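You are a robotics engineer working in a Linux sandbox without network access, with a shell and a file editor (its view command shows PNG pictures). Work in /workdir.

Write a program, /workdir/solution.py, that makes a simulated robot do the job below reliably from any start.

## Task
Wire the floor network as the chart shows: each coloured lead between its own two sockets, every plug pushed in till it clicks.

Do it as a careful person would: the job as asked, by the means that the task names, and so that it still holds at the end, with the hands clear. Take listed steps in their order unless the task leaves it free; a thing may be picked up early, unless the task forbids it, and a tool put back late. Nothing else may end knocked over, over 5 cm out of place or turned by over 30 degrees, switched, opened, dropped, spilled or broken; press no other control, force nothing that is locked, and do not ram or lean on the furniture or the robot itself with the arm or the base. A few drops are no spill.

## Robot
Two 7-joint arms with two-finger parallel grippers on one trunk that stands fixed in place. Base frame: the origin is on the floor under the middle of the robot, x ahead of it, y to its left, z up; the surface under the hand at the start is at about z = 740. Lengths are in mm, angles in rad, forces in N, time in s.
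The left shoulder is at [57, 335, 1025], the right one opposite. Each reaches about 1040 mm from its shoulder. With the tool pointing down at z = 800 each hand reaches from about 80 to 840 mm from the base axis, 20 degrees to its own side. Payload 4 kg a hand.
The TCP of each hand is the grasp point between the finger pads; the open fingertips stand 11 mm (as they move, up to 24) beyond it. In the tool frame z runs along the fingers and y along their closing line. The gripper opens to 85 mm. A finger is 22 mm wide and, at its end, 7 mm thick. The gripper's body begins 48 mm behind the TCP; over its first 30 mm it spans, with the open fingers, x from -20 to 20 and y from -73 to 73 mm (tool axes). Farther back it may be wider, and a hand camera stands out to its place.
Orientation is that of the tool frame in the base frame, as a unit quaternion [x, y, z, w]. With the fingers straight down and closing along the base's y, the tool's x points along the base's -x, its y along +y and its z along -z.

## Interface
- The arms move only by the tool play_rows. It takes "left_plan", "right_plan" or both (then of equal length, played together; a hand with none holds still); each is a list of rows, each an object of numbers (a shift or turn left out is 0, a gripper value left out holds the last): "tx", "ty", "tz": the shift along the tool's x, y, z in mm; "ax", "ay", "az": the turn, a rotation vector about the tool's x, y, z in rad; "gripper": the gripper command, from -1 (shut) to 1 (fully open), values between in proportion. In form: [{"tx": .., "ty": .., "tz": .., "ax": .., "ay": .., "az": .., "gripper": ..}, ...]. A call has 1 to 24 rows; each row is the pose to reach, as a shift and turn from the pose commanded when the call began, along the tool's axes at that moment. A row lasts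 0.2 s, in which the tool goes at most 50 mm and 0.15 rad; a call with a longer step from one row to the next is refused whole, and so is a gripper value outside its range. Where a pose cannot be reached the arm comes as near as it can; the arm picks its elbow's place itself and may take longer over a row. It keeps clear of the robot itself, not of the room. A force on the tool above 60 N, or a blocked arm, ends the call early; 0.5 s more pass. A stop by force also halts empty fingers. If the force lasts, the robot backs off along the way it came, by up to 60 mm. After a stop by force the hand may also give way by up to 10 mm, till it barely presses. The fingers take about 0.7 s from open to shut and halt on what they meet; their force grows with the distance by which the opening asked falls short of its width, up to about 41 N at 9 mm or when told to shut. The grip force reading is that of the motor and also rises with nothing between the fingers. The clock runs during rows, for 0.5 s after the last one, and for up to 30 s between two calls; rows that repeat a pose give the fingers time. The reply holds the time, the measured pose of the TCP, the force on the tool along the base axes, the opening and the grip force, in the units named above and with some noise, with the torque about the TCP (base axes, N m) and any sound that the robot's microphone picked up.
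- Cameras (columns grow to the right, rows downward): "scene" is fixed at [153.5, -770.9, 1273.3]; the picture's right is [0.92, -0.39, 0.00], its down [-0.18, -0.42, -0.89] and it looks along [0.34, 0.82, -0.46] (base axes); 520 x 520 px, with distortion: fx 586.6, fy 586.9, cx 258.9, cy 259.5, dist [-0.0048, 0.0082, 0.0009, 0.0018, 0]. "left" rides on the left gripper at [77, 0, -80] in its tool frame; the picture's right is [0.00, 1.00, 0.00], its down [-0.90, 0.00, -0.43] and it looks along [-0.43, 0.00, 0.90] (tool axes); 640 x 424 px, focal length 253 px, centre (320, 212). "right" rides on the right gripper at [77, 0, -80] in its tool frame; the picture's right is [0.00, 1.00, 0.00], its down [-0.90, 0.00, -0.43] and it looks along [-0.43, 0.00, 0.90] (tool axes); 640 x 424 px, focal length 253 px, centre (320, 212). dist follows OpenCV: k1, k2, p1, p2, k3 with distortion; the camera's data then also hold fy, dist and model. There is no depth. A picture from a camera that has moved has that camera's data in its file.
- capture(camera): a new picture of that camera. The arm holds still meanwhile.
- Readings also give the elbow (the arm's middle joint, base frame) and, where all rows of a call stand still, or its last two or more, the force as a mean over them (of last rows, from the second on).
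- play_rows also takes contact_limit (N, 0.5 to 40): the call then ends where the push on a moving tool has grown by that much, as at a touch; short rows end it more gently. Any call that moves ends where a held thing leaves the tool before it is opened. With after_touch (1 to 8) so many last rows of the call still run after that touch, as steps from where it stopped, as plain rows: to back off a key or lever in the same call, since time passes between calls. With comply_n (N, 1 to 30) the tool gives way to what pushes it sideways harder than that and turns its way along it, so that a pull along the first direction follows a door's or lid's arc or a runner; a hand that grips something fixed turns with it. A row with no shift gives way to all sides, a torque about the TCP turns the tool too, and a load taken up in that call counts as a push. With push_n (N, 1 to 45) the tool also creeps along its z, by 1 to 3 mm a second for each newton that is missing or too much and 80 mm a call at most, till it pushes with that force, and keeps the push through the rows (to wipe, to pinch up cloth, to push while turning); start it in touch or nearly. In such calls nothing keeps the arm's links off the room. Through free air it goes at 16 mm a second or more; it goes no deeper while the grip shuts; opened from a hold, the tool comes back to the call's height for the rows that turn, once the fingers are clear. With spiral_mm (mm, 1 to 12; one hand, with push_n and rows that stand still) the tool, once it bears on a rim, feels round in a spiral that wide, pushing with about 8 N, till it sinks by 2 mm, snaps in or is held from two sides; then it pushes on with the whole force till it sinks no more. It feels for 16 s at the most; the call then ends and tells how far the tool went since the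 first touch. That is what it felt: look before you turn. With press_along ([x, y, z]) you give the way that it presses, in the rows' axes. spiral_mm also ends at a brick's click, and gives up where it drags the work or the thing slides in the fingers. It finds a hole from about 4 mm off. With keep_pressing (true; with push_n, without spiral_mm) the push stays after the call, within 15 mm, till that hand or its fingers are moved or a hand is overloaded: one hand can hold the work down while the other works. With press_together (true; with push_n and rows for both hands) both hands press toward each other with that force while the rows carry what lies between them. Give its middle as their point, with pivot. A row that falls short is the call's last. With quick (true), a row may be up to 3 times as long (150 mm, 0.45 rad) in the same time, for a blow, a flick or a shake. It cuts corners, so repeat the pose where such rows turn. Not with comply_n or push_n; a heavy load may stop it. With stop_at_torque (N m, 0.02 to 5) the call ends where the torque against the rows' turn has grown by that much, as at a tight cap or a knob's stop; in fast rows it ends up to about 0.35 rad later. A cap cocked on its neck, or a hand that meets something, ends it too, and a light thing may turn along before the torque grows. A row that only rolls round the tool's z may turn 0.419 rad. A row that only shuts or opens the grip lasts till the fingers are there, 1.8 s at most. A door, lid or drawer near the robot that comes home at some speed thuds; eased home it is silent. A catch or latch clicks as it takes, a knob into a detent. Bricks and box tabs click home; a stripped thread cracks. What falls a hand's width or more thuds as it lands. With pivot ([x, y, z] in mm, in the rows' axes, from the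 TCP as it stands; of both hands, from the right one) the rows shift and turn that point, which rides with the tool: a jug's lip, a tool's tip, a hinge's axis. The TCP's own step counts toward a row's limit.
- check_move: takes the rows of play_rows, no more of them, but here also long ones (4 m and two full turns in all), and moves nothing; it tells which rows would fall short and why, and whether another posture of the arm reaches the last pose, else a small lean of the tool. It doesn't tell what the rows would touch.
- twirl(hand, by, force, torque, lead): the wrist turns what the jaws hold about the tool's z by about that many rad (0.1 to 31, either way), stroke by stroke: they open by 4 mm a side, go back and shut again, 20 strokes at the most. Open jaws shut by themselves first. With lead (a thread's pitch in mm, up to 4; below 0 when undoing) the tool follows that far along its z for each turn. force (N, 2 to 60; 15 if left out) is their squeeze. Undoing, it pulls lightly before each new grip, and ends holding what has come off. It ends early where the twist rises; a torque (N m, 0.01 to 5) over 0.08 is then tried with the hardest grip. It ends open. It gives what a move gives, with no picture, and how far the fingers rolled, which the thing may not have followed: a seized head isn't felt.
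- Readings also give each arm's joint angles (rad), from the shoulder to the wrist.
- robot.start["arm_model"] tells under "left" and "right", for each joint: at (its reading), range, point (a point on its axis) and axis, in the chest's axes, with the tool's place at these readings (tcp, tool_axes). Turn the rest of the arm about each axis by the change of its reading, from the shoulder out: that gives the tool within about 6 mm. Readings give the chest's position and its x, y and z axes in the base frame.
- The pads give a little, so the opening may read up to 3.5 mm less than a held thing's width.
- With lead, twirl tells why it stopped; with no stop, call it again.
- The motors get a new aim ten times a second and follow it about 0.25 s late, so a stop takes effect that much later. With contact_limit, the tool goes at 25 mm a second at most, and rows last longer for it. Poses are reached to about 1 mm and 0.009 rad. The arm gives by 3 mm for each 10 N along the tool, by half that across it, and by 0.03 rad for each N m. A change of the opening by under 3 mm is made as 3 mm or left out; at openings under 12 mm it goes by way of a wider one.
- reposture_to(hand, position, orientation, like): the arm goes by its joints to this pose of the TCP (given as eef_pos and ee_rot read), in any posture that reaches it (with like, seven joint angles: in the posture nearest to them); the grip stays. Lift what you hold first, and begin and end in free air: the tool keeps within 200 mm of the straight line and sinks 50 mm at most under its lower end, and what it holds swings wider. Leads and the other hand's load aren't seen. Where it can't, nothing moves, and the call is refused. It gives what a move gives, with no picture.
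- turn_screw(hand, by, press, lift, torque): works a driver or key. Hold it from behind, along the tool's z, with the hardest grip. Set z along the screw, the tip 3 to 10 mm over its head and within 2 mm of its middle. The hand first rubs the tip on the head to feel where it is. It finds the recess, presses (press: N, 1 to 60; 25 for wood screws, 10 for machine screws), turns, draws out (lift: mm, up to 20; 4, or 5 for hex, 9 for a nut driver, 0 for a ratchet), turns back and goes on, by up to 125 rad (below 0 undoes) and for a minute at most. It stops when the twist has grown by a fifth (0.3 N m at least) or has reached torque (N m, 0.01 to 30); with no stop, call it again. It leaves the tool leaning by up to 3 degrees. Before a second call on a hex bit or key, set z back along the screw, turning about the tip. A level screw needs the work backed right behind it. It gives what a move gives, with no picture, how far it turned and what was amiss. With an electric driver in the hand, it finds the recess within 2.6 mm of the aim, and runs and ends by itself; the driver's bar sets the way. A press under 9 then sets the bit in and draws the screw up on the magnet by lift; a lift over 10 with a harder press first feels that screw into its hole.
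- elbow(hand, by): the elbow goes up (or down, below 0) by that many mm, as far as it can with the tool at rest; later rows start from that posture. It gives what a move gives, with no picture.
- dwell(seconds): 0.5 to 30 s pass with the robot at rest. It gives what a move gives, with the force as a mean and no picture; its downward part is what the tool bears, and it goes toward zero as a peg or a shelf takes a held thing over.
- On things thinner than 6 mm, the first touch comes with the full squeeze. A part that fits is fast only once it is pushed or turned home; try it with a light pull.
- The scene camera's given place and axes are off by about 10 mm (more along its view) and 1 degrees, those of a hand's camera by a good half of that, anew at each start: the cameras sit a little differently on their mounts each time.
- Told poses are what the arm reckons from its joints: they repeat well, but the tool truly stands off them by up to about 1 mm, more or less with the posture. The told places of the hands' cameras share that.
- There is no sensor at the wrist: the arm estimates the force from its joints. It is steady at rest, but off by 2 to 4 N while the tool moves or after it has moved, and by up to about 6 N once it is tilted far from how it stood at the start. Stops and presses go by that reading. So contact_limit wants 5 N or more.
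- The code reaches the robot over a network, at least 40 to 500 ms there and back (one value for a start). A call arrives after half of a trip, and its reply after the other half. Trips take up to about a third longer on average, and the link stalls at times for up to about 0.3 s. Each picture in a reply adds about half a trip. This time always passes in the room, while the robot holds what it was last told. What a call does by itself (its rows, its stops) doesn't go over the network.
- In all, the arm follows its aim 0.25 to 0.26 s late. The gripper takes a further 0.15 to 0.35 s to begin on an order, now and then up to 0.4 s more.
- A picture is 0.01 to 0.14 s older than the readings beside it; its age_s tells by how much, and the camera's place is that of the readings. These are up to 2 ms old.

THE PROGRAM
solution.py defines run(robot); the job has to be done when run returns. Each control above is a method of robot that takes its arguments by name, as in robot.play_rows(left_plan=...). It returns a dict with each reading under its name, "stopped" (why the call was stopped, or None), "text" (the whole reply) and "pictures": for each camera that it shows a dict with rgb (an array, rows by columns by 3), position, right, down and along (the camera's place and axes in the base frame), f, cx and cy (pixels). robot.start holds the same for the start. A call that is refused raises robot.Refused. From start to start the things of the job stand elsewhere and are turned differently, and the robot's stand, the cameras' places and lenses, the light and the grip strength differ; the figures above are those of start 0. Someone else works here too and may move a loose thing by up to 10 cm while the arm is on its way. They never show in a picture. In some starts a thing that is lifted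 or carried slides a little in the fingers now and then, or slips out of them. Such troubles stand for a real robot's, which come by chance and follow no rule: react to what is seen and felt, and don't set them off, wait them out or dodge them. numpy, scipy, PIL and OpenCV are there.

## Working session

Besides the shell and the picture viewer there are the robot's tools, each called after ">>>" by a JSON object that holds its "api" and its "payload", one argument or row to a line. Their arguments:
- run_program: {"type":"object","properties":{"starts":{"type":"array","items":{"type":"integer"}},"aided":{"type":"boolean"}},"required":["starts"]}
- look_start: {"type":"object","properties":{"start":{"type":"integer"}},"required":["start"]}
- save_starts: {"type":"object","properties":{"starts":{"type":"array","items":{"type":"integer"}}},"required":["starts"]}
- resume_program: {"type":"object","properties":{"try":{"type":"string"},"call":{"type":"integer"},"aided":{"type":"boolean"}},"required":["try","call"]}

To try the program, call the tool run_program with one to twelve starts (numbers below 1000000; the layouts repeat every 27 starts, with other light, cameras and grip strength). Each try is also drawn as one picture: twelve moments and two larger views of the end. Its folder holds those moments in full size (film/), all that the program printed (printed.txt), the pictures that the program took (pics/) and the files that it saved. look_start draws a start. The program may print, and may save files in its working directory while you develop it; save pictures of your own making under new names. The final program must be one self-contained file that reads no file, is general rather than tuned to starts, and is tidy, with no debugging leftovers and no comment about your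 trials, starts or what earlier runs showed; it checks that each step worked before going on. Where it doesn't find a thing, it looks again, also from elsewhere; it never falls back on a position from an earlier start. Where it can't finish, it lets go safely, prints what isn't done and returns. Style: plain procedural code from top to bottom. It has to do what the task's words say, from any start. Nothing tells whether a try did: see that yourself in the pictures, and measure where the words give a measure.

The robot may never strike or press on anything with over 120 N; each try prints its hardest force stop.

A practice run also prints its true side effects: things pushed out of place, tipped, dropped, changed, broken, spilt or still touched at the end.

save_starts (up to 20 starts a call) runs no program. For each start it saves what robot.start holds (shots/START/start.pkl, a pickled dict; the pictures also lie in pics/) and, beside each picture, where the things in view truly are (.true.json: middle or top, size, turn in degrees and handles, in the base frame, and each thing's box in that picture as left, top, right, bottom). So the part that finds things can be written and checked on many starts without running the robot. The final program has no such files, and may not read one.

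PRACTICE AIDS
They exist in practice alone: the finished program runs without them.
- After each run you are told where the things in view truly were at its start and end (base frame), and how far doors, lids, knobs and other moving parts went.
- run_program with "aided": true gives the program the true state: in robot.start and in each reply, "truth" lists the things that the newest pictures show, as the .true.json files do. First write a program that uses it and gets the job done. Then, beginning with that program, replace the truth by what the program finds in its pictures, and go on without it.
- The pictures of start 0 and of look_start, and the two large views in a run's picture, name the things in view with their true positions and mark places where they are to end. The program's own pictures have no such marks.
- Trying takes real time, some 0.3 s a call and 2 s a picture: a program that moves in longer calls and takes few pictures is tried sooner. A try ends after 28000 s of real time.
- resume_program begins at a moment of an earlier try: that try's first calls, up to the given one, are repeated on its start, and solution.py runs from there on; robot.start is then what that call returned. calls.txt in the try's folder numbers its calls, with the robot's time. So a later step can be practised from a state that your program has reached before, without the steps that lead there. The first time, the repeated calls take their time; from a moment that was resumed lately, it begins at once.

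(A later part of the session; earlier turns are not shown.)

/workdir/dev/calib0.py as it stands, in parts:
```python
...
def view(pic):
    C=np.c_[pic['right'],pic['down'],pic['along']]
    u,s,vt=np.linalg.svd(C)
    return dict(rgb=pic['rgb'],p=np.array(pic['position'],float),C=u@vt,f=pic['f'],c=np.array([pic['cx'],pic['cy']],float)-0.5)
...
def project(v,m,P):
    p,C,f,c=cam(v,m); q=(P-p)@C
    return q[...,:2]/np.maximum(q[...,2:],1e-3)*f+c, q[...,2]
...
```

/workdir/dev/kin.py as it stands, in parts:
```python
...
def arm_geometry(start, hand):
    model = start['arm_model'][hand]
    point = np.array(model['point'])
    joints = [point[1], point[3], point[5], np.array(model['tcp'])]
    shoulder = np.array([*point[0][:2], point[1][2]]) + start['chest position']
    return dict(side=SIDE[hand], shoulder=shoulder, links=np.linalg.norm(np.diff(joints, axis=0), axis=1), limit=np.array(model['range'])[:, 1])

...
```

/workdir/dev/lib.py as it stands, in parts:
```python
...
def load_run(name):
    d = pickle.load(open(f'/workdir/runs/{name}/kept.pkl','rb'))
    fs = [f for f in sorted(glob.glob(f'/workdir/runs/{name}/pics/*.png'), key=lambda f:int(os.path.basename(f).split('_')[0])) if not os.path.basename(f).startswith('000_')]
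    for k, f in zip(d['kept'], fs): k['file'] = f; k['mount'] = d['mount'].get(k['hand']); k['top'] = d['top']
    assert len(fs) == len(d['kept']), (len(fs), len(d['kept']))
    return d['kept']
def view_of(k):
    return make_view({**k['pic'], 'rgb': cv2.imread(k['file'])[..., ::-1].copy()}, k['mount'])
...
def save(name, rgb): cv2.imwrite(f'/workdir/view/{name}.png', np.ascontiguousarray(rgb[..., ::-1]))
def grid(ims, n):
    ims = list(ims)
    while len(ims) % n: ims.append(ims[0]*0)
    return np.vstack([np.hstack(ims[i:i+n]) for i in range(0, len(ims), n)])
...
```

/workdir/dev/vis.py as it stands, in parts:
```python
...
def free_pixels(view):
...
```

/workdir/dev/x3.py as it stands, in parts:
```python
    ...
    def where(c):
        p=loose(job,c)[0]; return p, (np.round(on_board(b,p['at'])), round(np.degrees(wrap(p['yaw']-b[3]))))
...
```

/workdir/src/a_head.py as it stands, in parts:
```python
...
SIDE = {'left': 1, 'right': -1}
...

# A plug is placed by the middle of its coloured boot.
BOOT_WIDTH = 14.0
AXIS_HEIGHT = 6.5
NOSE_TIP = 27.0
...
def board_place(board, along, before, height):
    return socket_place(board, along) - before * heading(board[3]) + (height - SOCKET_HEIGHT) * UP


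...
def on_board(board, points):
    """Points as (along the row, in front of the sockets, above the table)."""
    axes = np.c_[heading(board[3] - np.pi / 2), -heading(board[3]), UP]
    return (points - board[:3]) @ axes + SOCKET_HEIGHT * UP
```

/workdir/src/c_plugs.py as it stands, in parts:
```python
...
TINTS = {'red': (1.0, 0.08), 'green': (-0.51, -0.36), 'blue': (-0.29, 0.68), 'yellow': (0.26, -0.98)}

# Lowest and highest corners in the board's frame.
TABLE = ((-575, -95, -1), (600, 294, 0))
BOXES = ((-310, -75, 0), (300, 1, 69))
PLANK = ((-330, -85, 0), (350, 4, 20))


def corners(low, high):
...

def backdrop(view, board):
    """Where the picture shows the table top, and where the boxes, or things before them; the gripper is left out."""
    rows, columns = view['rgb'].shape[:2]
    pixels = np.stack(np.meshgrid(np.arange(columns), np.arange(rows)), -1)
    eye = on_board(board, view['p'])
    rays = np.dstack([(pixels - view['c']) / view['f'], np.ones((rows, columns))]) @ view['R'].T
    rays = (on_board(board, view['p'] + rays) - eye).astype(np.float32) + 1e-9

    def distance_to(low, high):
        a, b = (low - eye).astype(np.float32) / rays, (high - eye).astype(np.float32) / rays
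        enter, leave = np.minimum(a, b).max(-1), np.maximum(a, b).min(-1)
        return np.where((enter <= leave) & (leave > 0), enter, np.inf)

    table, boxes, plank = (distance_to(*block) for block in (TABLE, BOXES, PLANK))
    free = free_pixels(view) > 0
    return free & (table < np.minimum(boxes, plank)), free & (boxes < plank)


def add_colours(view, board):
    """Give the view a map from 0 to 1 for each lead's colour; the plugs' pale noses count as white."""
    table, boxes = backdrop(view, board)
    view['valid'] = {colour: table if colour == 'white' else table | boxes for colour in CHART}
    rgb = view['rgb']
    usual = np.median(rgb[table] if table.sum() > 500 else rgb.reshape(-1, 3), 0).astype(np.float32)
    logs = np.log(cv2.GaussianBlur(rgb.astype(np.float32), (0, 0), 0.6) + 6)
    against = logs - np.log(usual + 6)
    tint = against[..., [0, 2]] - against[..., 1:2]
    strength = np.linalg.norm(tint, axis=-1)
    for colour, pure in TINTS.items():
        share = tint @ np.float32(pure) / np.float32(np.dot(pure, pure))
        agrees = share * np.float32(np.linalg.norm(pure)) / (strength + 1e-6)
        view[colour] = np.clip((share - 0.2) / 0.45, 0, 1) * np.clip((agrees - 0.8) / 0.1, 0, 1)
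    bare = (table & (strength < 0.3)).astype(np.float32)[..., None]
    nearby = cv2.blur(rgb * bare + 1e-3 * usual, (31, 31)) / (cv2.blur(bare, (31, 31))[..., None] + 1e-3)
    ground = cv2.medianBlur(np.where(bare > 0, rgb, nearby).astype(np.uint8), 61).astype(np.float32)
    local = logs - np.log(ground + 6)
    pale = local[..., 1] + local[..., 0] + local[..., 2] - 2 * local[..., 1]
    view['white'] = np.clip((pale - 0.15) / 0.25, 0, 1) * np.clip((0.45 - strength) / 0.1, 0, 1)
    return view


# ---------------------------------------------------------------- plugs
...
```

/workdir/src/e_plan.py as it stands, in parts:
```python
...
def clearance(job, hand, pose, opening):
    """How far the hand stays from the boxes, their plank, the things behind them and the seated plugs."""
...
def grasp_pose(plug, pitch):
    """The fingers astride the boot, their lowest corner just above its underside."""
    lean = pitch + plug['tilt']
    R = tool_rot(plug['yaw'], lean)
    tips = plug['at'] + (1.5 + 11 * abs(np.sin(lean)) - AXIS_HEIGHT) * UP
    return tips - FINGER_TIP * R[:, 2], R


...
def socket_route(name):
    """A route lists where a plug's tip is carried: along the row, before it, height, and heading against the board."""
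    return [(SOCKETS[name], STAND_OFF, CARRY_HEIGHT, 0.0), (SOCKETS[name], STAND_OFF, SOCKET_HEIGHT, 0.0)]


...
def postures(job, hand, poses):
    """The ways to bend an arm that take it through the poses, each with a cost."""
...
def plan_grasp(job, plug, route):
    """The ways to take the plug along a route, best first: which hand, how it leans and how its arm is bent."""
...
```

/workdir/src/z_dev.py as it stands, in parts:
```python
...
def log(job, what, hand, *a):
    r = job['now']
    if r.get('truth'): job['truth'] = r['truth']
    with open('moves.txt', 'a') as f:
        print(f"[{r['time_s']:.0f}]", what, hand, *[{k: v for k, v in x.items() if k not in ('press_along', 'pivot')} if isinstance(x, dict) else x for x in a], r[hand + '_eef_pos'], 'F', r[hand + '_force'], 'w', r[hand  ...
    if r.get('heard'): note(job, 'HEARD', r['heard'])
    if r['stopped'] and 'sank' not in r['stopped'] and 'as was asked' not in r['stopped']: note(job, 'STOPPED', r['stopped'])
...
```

View /workdir/view/a.png

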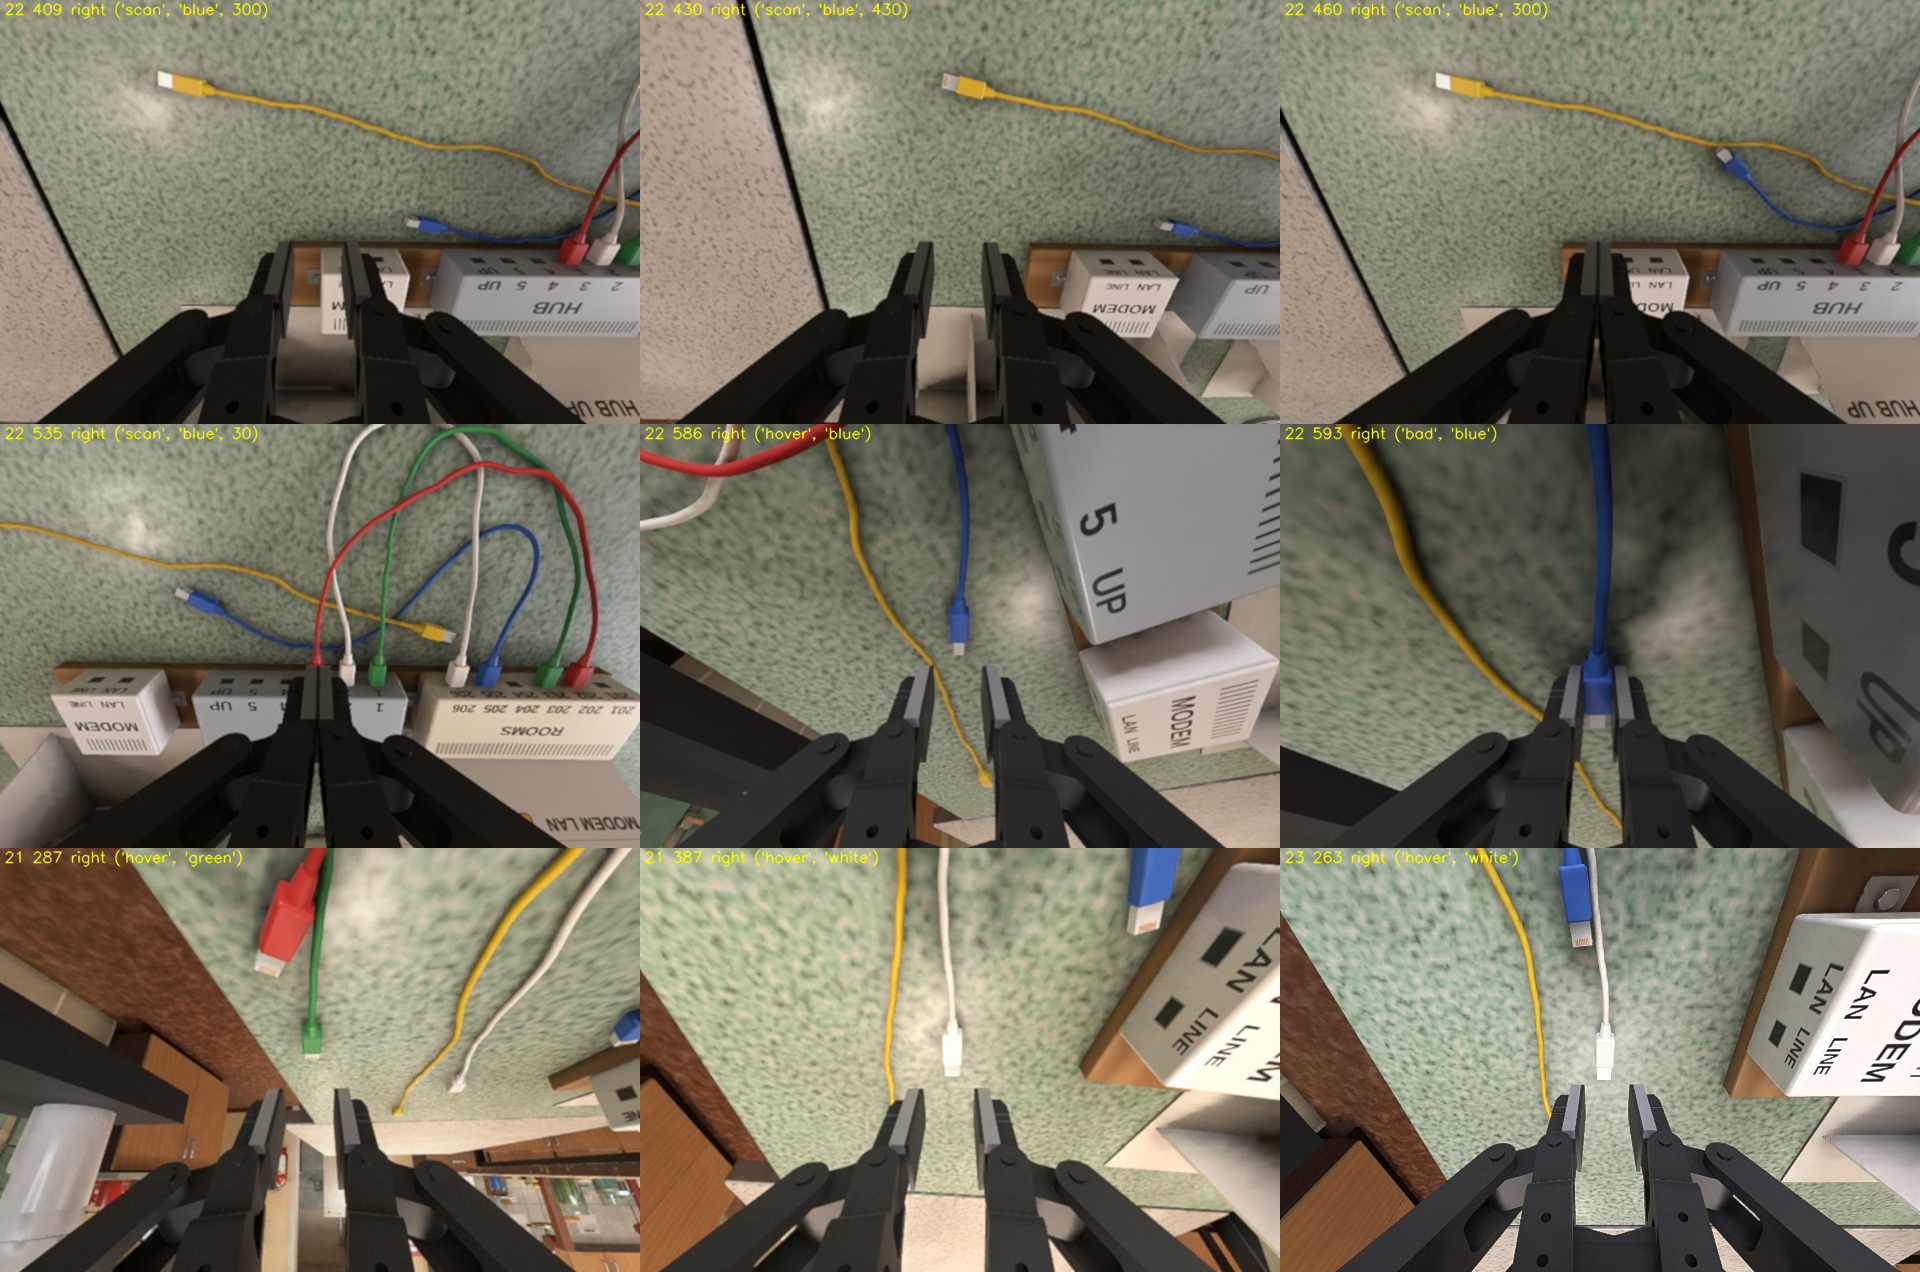

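```bash
cd /workdir && mkdir -p data && for s in 15 20 21 22 23; do mkdir -p data/018_start$s; cp -r runs/018_start$s/pics runs/018_start$s/kept.pkl data/018_start$s/; done; cat > dev/t_plan.py <<'EOF'
exec(open('/workdir/dev/lib.py').read())
ks = pickle.load(open('/workdir/runs/018_start22/kept.pkl','rb'))['kept']
k = min(ks, key=lambda k: abs(k['reading']['time_s']-460))
st = pickle.load(open('/workdir/shots/22/start.pkl','rb'))
job = dict(now={**st, **k['reading']}, arm={h: arm_geometry(st,h) for h in SIDE}, hand='right', board=k['board'], seated=k['seated'])
b=job['board']['right']
plug=dict(at=board_place(b,155,94,8), yaw=b[3]+np.radians(-130), tilt=0.0, roll=0.0)
for tilt in (0,0.28):
  plug['tilt']=tilt
  for hand in SIDE:
    for pitch in (0.15,0.35):
        g=grasp_pose(plug,pitch); print(tilt, hand,pitch,clearance(job,hand,g,23), len(postures(job,hand,[g])))
  print(len(plan_grasp(job,plug,socket_route('HUB 4'))))
print(job['arm']['left'])
EOF
OMP_NUM_THREADS=1 python dev/t_plan.py; for d in runs/018_*; do echo $(basename $d) $(grep -h "grasped w" $d/log.txt | awk '{print $4}' | tr '\n' ' ') "| short" $(grep -h "short by" $d/log.txt | awk '{printf "%.0f ", $4}'); done
```

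```text
0 left 0.15 14.152720033452965 5
0 left 0.35 -3.208233101935637 5
0 right 0.15 14.44897826181682 8
0 right 0.35 -3.4014801789049596 8
25
0.28 left 0.15 -5.731207118923698 5
0.28 left 0.35 -12.72031735122971 4
0.28 right 0.15 -5.931873151728787 8
0.28 right 0.35 -12.424059122865856 9
0
{'side': 1, 'shoulder': array([  60.1,  330. , 1024.8]), 'links': array([420.77, 314.37, 309.5 ]), 'limit': array([3.05, 2.2 , 3.05, 2.53, 3.05, 2.04, 3.05])}
018_start12 14.3 14.3 14.3 14.3 14.3 14.3 14.3 14.3 14.3 14.3 14.3 | short 1 1 1 1 3 1 1 0 1 0 1
018_start13 14.4 14.4 14.4 14.4 14.4 14.4 14.8 14.4 14.8 14.4 14.4 | short 0 1 1 1 4 1 0 0 1 0 1
018_start14 14.4 14.9 14.4 14.4 14.4 14.4 14.4 14.4 14.4 14.4 14.4 | short 1 1 1 1 1 4 4 0 1 1 1
018_start15 14.4 14.4 14.4 14.4 14.4 14.4 14.4 13.7 13.7 14.4 15.2 14.4 | short 1 1 4 0 1 3 1 1 1 1 1 0
018_start17 14.4 14.4 14.4 14.4 14.4 14.4 14.4 14.4 14.4 14.4 14.4 | short 1 1 1 1 1 1 1 1 1 1 1
018_start18 14.4 14.4 14.4 14.4 14.4 14.4 14.4 14.4 14.4 14.4 14.4 | short 1 1 5 1 1 1 1 0 0 1 1
018_start19 14.5 14.5 14.5 14.5 14.5 14.5 14.5 14.5 14.5 14.5 14.5 | short 0 1 1 0 0 1 0 1 1 0 1
018_start20 14.3 14.3 14.3 14.3 15.0 14.7 14.3 14.3 14.3 | short 2 0 1 0 1 1 0 0 0 1
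018_start21 14.9 14.3 14.3 14.3 14.9 14.3 14.3 14.3 14.3 14.3 14.3 14.3 14.3 | short 1 1 0 0 0 0 1 1 0 1 1 0 1
018_start22 14.3 14.3 14.3 14.3 14.3 14.3 14.3 14.3 14.3 14.3 | short 1 0 1 1 1 1 1 1 1 5 1
018_start23 14.8 14.5 14.5 14.5 14.8 14.5 14.5 14.5 14.5 14.5 14.5 14.5 | short 1 1 1 1 1 1 1 0 1 1 0 0
018_start24 14.8 14.4 14.4 14.4 14.4 14.4 14.4 14.4 14.4 14.4 14.4 14.4 | short 0 1 3 1 0 1 3 0 1 0 1 1
```

```bash
cd /workdir && cat > dev/t_plank.py <<'EOF'
exec(open('/workdir/dev/lib.py').read())
for s in (12,13,14,15,17,18,19,20,21,22,23,24):
    ks = load_run(f'018_start{s}')
    out=[]; lead={c:[] for c in ('yellow','red')}; gl=[]
    for k in [k for k in ks if k['tag'][0]=='scan'][::7]:
        v=view_of(k); b=k['board'][k['hand']]
        table,boxes=backdrop(v,b)
        usual=np.median(v['rgb'][table],0)
        pts=np.array([board_place(b,u,3,9) for u in range(-320,320,8)]+[board_place(b,u,-10,18) for u in (175,180,185,190,305,310,315,320)])
        px=project(v,pts).round().astype(int); ok=(px>=0).all(1)&(px<[640,424]).all(1); px=px[ok]; px=px[free_pixels(v)[px[:,1],px[:,0]]>0]
        a=np.log(cv2.GaussianBlur(v['rgb'].astype(np.float32),(0,0),0.6)+6)-np.log(usual+6); t=a[...,[0,2]]-a[...,1:2]
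        out.append(t[px[:,1],px[:,0]])
        add_colours(v,b)
        for c in lead: lead[c].append(t[(v[c]>0.5)&table])
        gl.append(usual.mean())
    t=np.vstack(out); ang=np.degrees(np.arctan2(t[:,1],t[:,0]))
    print(s,'plank',np.percentile(ang,[2,50,98]).round(),np.median(np.linalg.norm(t,axis=1)).round(2), *[(c,np.percentile(np.degrees(np.arctan2(*np.vstack(lead[c]).T[::-1])),[2,50,98]).round()) for c in lead], 'table', np.round(np.mean(gl)))
EOF
OMP_NUM_THREADS=1 python dev/t_plank.py
```

```text
12 plank [-57. -41. 111.] 0.22 ('yellow', array([-77., -72., -63.])) ('red', array([-3.,  2., 12.])) table 125.0
13 plank [-141.  -34.  114.] 0.15 ('yellow', array([-78., -74., -67.])) ('red', array([-5.,  2.,  8.])) table 142.0
14 plank [-78. -39. 102.] 0.26 ('yellow', array([-79., -72., -64.])) ('red', array([-6.,  1., 11.])) table 139.0
15 plank [-147.  -30.  114.] 0.35 ('yellow', array([-77., -70., -62.])) ('red', array([-4.,  2., 12.])) table 130.0
17 plank [-141.  -39.  100.] 0.28 ('yellow', array([-77., -72., -64.])) ('red', array([-4.,  1., 13.])) table 135.0
18 plank [-145.  -34.  115.] 0.33 ('yellow', array([-79., -74., -65.])) ('red', array([-5.,  1.,  9.])) table 134.0
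19 plank [-138.  -43.  115.] 0.37 ('yellow', array([-80., -73., -65.])) ('red', array([-7., -0.,  9.])) table 131.0
20 plank [-142.  -41.  115.] 0.42 ('yellow', array([-82., -74., -63.])) ('red', array([-6.,  2., 11.])) table 133.0
21 plank [-99. -38.  60.] 0.19 ('yellow', array([-81., -73., -64.])) ('red', array([-6.,  1., 12.])) table 170.0
22 plank [-142.  -34.  103.] 0.23 ('yellow', array([-78., -71., -63.])) ('red', array([-5.,  2., 14.])) table 133.0
23 plank [-139.  -36.  106.] 0.17 ('yellow', array([-80., -74., -65.])) ('red', array([-3.,  2., 16.])) table 163.0
24 plank [-132.  -43.   75.] 0.3 ('yellow', array([-78., -73., -64.])) ('red', array([-9., -0., 10.])) table 157.0
```

```bash
cd /workdir && cat > dev/t_maps.py <<'EOF'
exec(open('/workdir/dev/lib.py').read())
ims=[]
for r,t in (('018_start20',541),('018_start20',954),('018_start21',287),('018_start21',387),('018_start23',263),('018_start13',352)):
    ks=load_run(r); k=min(ks,key=lambda k:abs(k['reading']['time_s']-t)); v=view_of(k); b=k['board'][k['hand']]
    table,boxes=backdrop(v,b); usual=np.median(v['rgb'][table],0)
    a=np.log(cv2.GaussianBlur(v['rgb'].astype(np.float32),(0,0),0.6)+6)-np.log(usual+6); tint=a[...,[0,2]]-a[...,1:2]; st=np.linalg.norm(tint,axis=-1)
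    out=np.zeros(v['rgb'].shape)
    for c,col in dict(red=(255,0,0),green=(0,255,0),blue=(60,60,255),yellow=(255,255,0)).items():
        pure=TINTS[c]; share=tint@np.float32(pure)/np.dot(pure,pure); ag=share*np.linalg.norm(pure)/(st+1e-6)
        out+=(np.clip((share-0.2)/0.45,0,1)*np.clip((ag-0.89)/0.06,0,1))[...,None]*col
    ims+=[v['rgb'],np.clip(out,0,255).astype(np.uint8)]
save('a',cv2.resize(grid(ims,4),None,fx=0.7,fy=0.7,interpolation=cv2.INTER_AREA))
EOF
OMP_NUM_THREADS=1 python dev/t_maps.py
```

```text
(no output)
```

View /workdir/view/a.png

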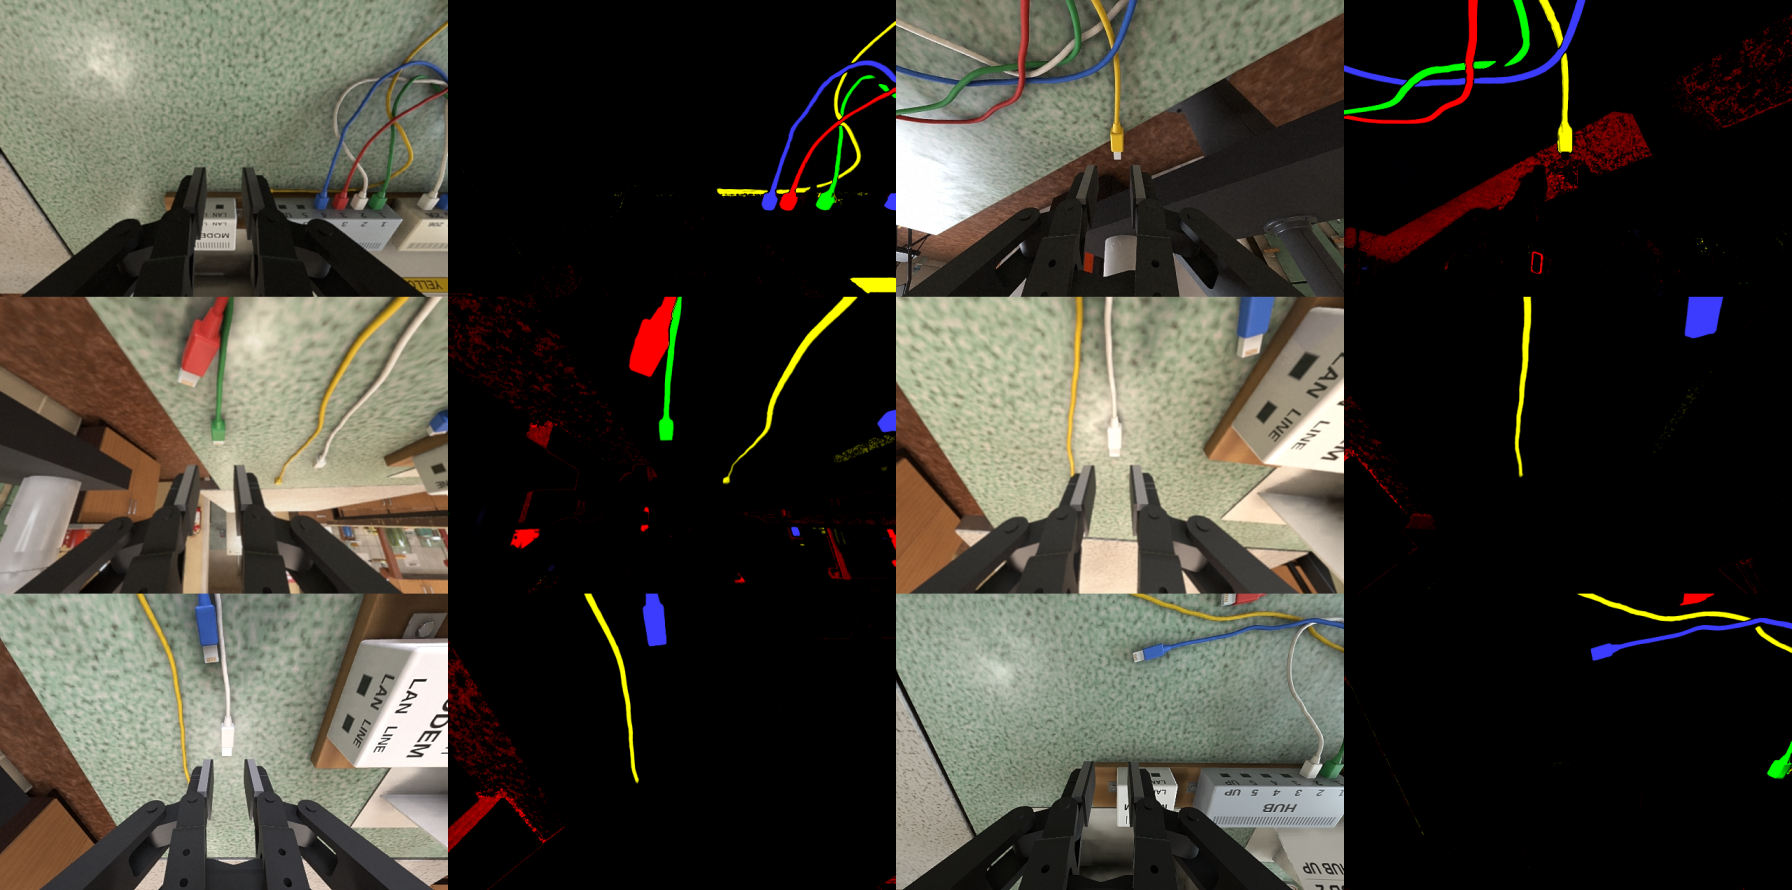

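```bash
cd /workdir && cat > dev/ed.py <<'EOF'
def sub(path, old, new, count=1):
    p='/workdir/src/'+path; s=open(p).read()
    assert old in s, (path, old[:70])
    assert count != 1 or s.count(old) == 1, ('many', path, old[:70])
    open(p,'w').write(s.replace(old,new))
def swap(path, name, new):
    """replace a whole top-level function"""
    import re
    p='/workdir/src/'+path; s=open(p).read()
    m=re.search(r'^def '+name+r'\(.*?(?=\n\n\n|\n*\Z)', s, re.S|re.M); assert m, name
    open(p,'w').write(s[:m.start()]+new.strip('\n')+s[m.end():] if new.strip() else s[:m.start()]+s[m.end()+3:])
EOF
python - <<'EOF'
exec(open('/workdir/dev/ed.py').read())
sub('c_plugs.py', '''# Lowest and highest corners in the board's frame.
TABLE = ((-575, -95, -1), (600, 294, 0))
BOXES = ((-310, -75, 0), (300, 1, 69))
PLANK = ((-330, -85, 0), (350, 4, 20))

''', '')
sub('a_head.py', '''# A plug is placed by the middle of its coloured boot.
BOOT_WIDTH = 14.0
''', '''# Blocks by their lowest and highest corners: along the row, before it, above the table.
TABLE = ((-575, -95, -1), (600, 294, 0))
BOXES = ((-312, -80, 17), (302, 1, 68))
PLANK = ((-332, -90, -99), (340, 3, 18))
BEHIND = ((-700, -500, -99), (700, -95, 280))

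# A plug is placed by the middle of its coloured boot.
''')
swap('c_plugs.py', 'backdrop', '''
def backdrop(view, board):
    """Where the picture shows the table top, where the plank, and where anything but the gripper and the chart."""
    rows, columns = view['rgb'].shape[:2]
    pixels = np.stack(np.meshgrid(np.arange(columns), np.arange(rows)), -1)
    eye = on_board(board, view['p'])
    rays = np.dstack([(pixels - view['c']) / view['f'], np.ones((rows, columns))]) @ view['R'].T
    rays = (on_board(board, view['p'] + rays) - eye).astype(np.float32) + 1e-9

    def distance_to(low, high):
        a, b = (low - eye).astype(np.float32) / rays, (high - eye).astype(np.float32) / rays
        enter, leave = np.minimum(a, b).max(-1), np.maximum(a, b).min(-1)
        return np.where((enter <= leave) & (leave > 0), enter, np.inf)

    table, boxes, plank, behind = (distance_to(*block) for block in (TABLE, BOXES, PLANK, BEHIND))
    free = free_pixels(view) > 0
    return (free & (table < np.minimum(boxes, plank)), free & (plank < np.minimum(table, boxes)),
            free & (np.min([table, boxes, plank], 0) <= behind))
''')
swap('c_plugs.py', 'add_colours', '''
def add_colours(view, board):
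    """Give the view a map from 0 to 1 for each lead's colour, and where it is valid. Pale noses count as white."""
    table, plank, open_view = backdrop(view, board)
    rgb = view['rgb']
    usual = np.median(rgb[table] if table.sum() > 500 else rgb.reshape(-1, 3), 0).astype(np.float32)
    logs = np.log(cv2.GaussianBlur(rgb.astype(np.float32), (0, 0), 0.6) + 6)
    against = logs - np.log(usual + 6)
    tint = view['tint'] = against[..., [0, 2]] - against[..., 1:2]
    strength = np.linalg.norm(tint, axis=-1)
    least = np.where(table, 0.2, 0.4).astype(np.float32)
    for colour, pure in TINTS.items():
        share = tint @ np.float32(pure) / np.float32(np.dot(pure, pure))
        agrees = share * np.float32(np.linalg.norm(pure)) / (strength + 1e-6)
        view[colour] = np.clip((share - least) / 0.45, 0, 1) * np.clip((agrees - 0.72 - 0.4 * least) / 0.08, 0, 1)
    bare = (table & (strength < 0.3)).astype(np.float32)[..., None]
    nearby = cv2.blur(rgb * bare + 1e-3 * usual, (31, 31)) / (cv2.blur(bare, (31, 31))[..., None] + 1e-3)
    ground = cv2.medianBlur(np.where(bare > 0, rgb, nearby).astype(np.uint8), 61).astype(np.float32)
    pale = (logs - np.log(ground + 6)) @ np.float32([1, -1, 1])
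    view['white'] = np.clip((pale - 0.15) / 0.25, 0, 1) * np.clip((0.45 - strength) / 0.1, 0, 1)
    view['valid'] = {**{colour: open_view for colour in TINTS}, 'white': table | plank}
    return view
''')
EOF
cat > dev/t_glare.py <<'EOF'
exec(open('/workdir/dev/lib.py').read())
ims=[]
for r,t in (('018_start21',387),('018_start23',263),('018_start21',385),('018_start23',261),('018_start21',440)):
    ks=load_run(r); k=min(ks,key=lambda k:abs(k['reading']['time_s']-t)); v=view_of(k); b=k['board'][k['hand']]; add_colours(v,b)
    x=[x for x in k['truth'] if x['name']=='white plug' and x['centre'][2]<760][0]
    px=tuple(map(float,project(v,np.array(x['centre'],float))))
    c=lambda im: cv2.resize(cv2.getRectSubPix(np.ascontiguousarray(im),(128,128),px),None,fx=2.5,fy=2.5)
    g=lambda a: np.dstack([np.clip(a*255,0,255).astype(np.uint8)]*3)
    logs=np.log(cv2.GaussianBlur(v['rgb'].astype(np.float32),(0,0),0.6)+6)
    pale=logs@np.float32([1,-1,1])
    sm=cv2.GaussianBlur(pale,(0,0),2.5)
    op=cv2.morphologyEx(sm,cv2.MORPH_OPEN,cv2.getStructuringElement(cv2.MORPH_ELLIPSE,(35,35)))
    ims.append(np.vstack([c(v['rgb']),c(g(v['white'])),c(g((pale-op-0.17)/0.25)),c(g(np.exp(op)/255))]))
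    print(k['tag'][:2], np.exp(op[int(px[1]),int(px[0])]))
save('a',np.hstack(ims))
EOF
OMP_NUM_THREADS=1 python dev/t_glare.py
```

```text
('hover', 'white') 180.98073
('hover', 'white') 188.67151
('side', 'white') 119.43436
('side', 'white') 146.48462
('hover', 'white') 142.5386
```

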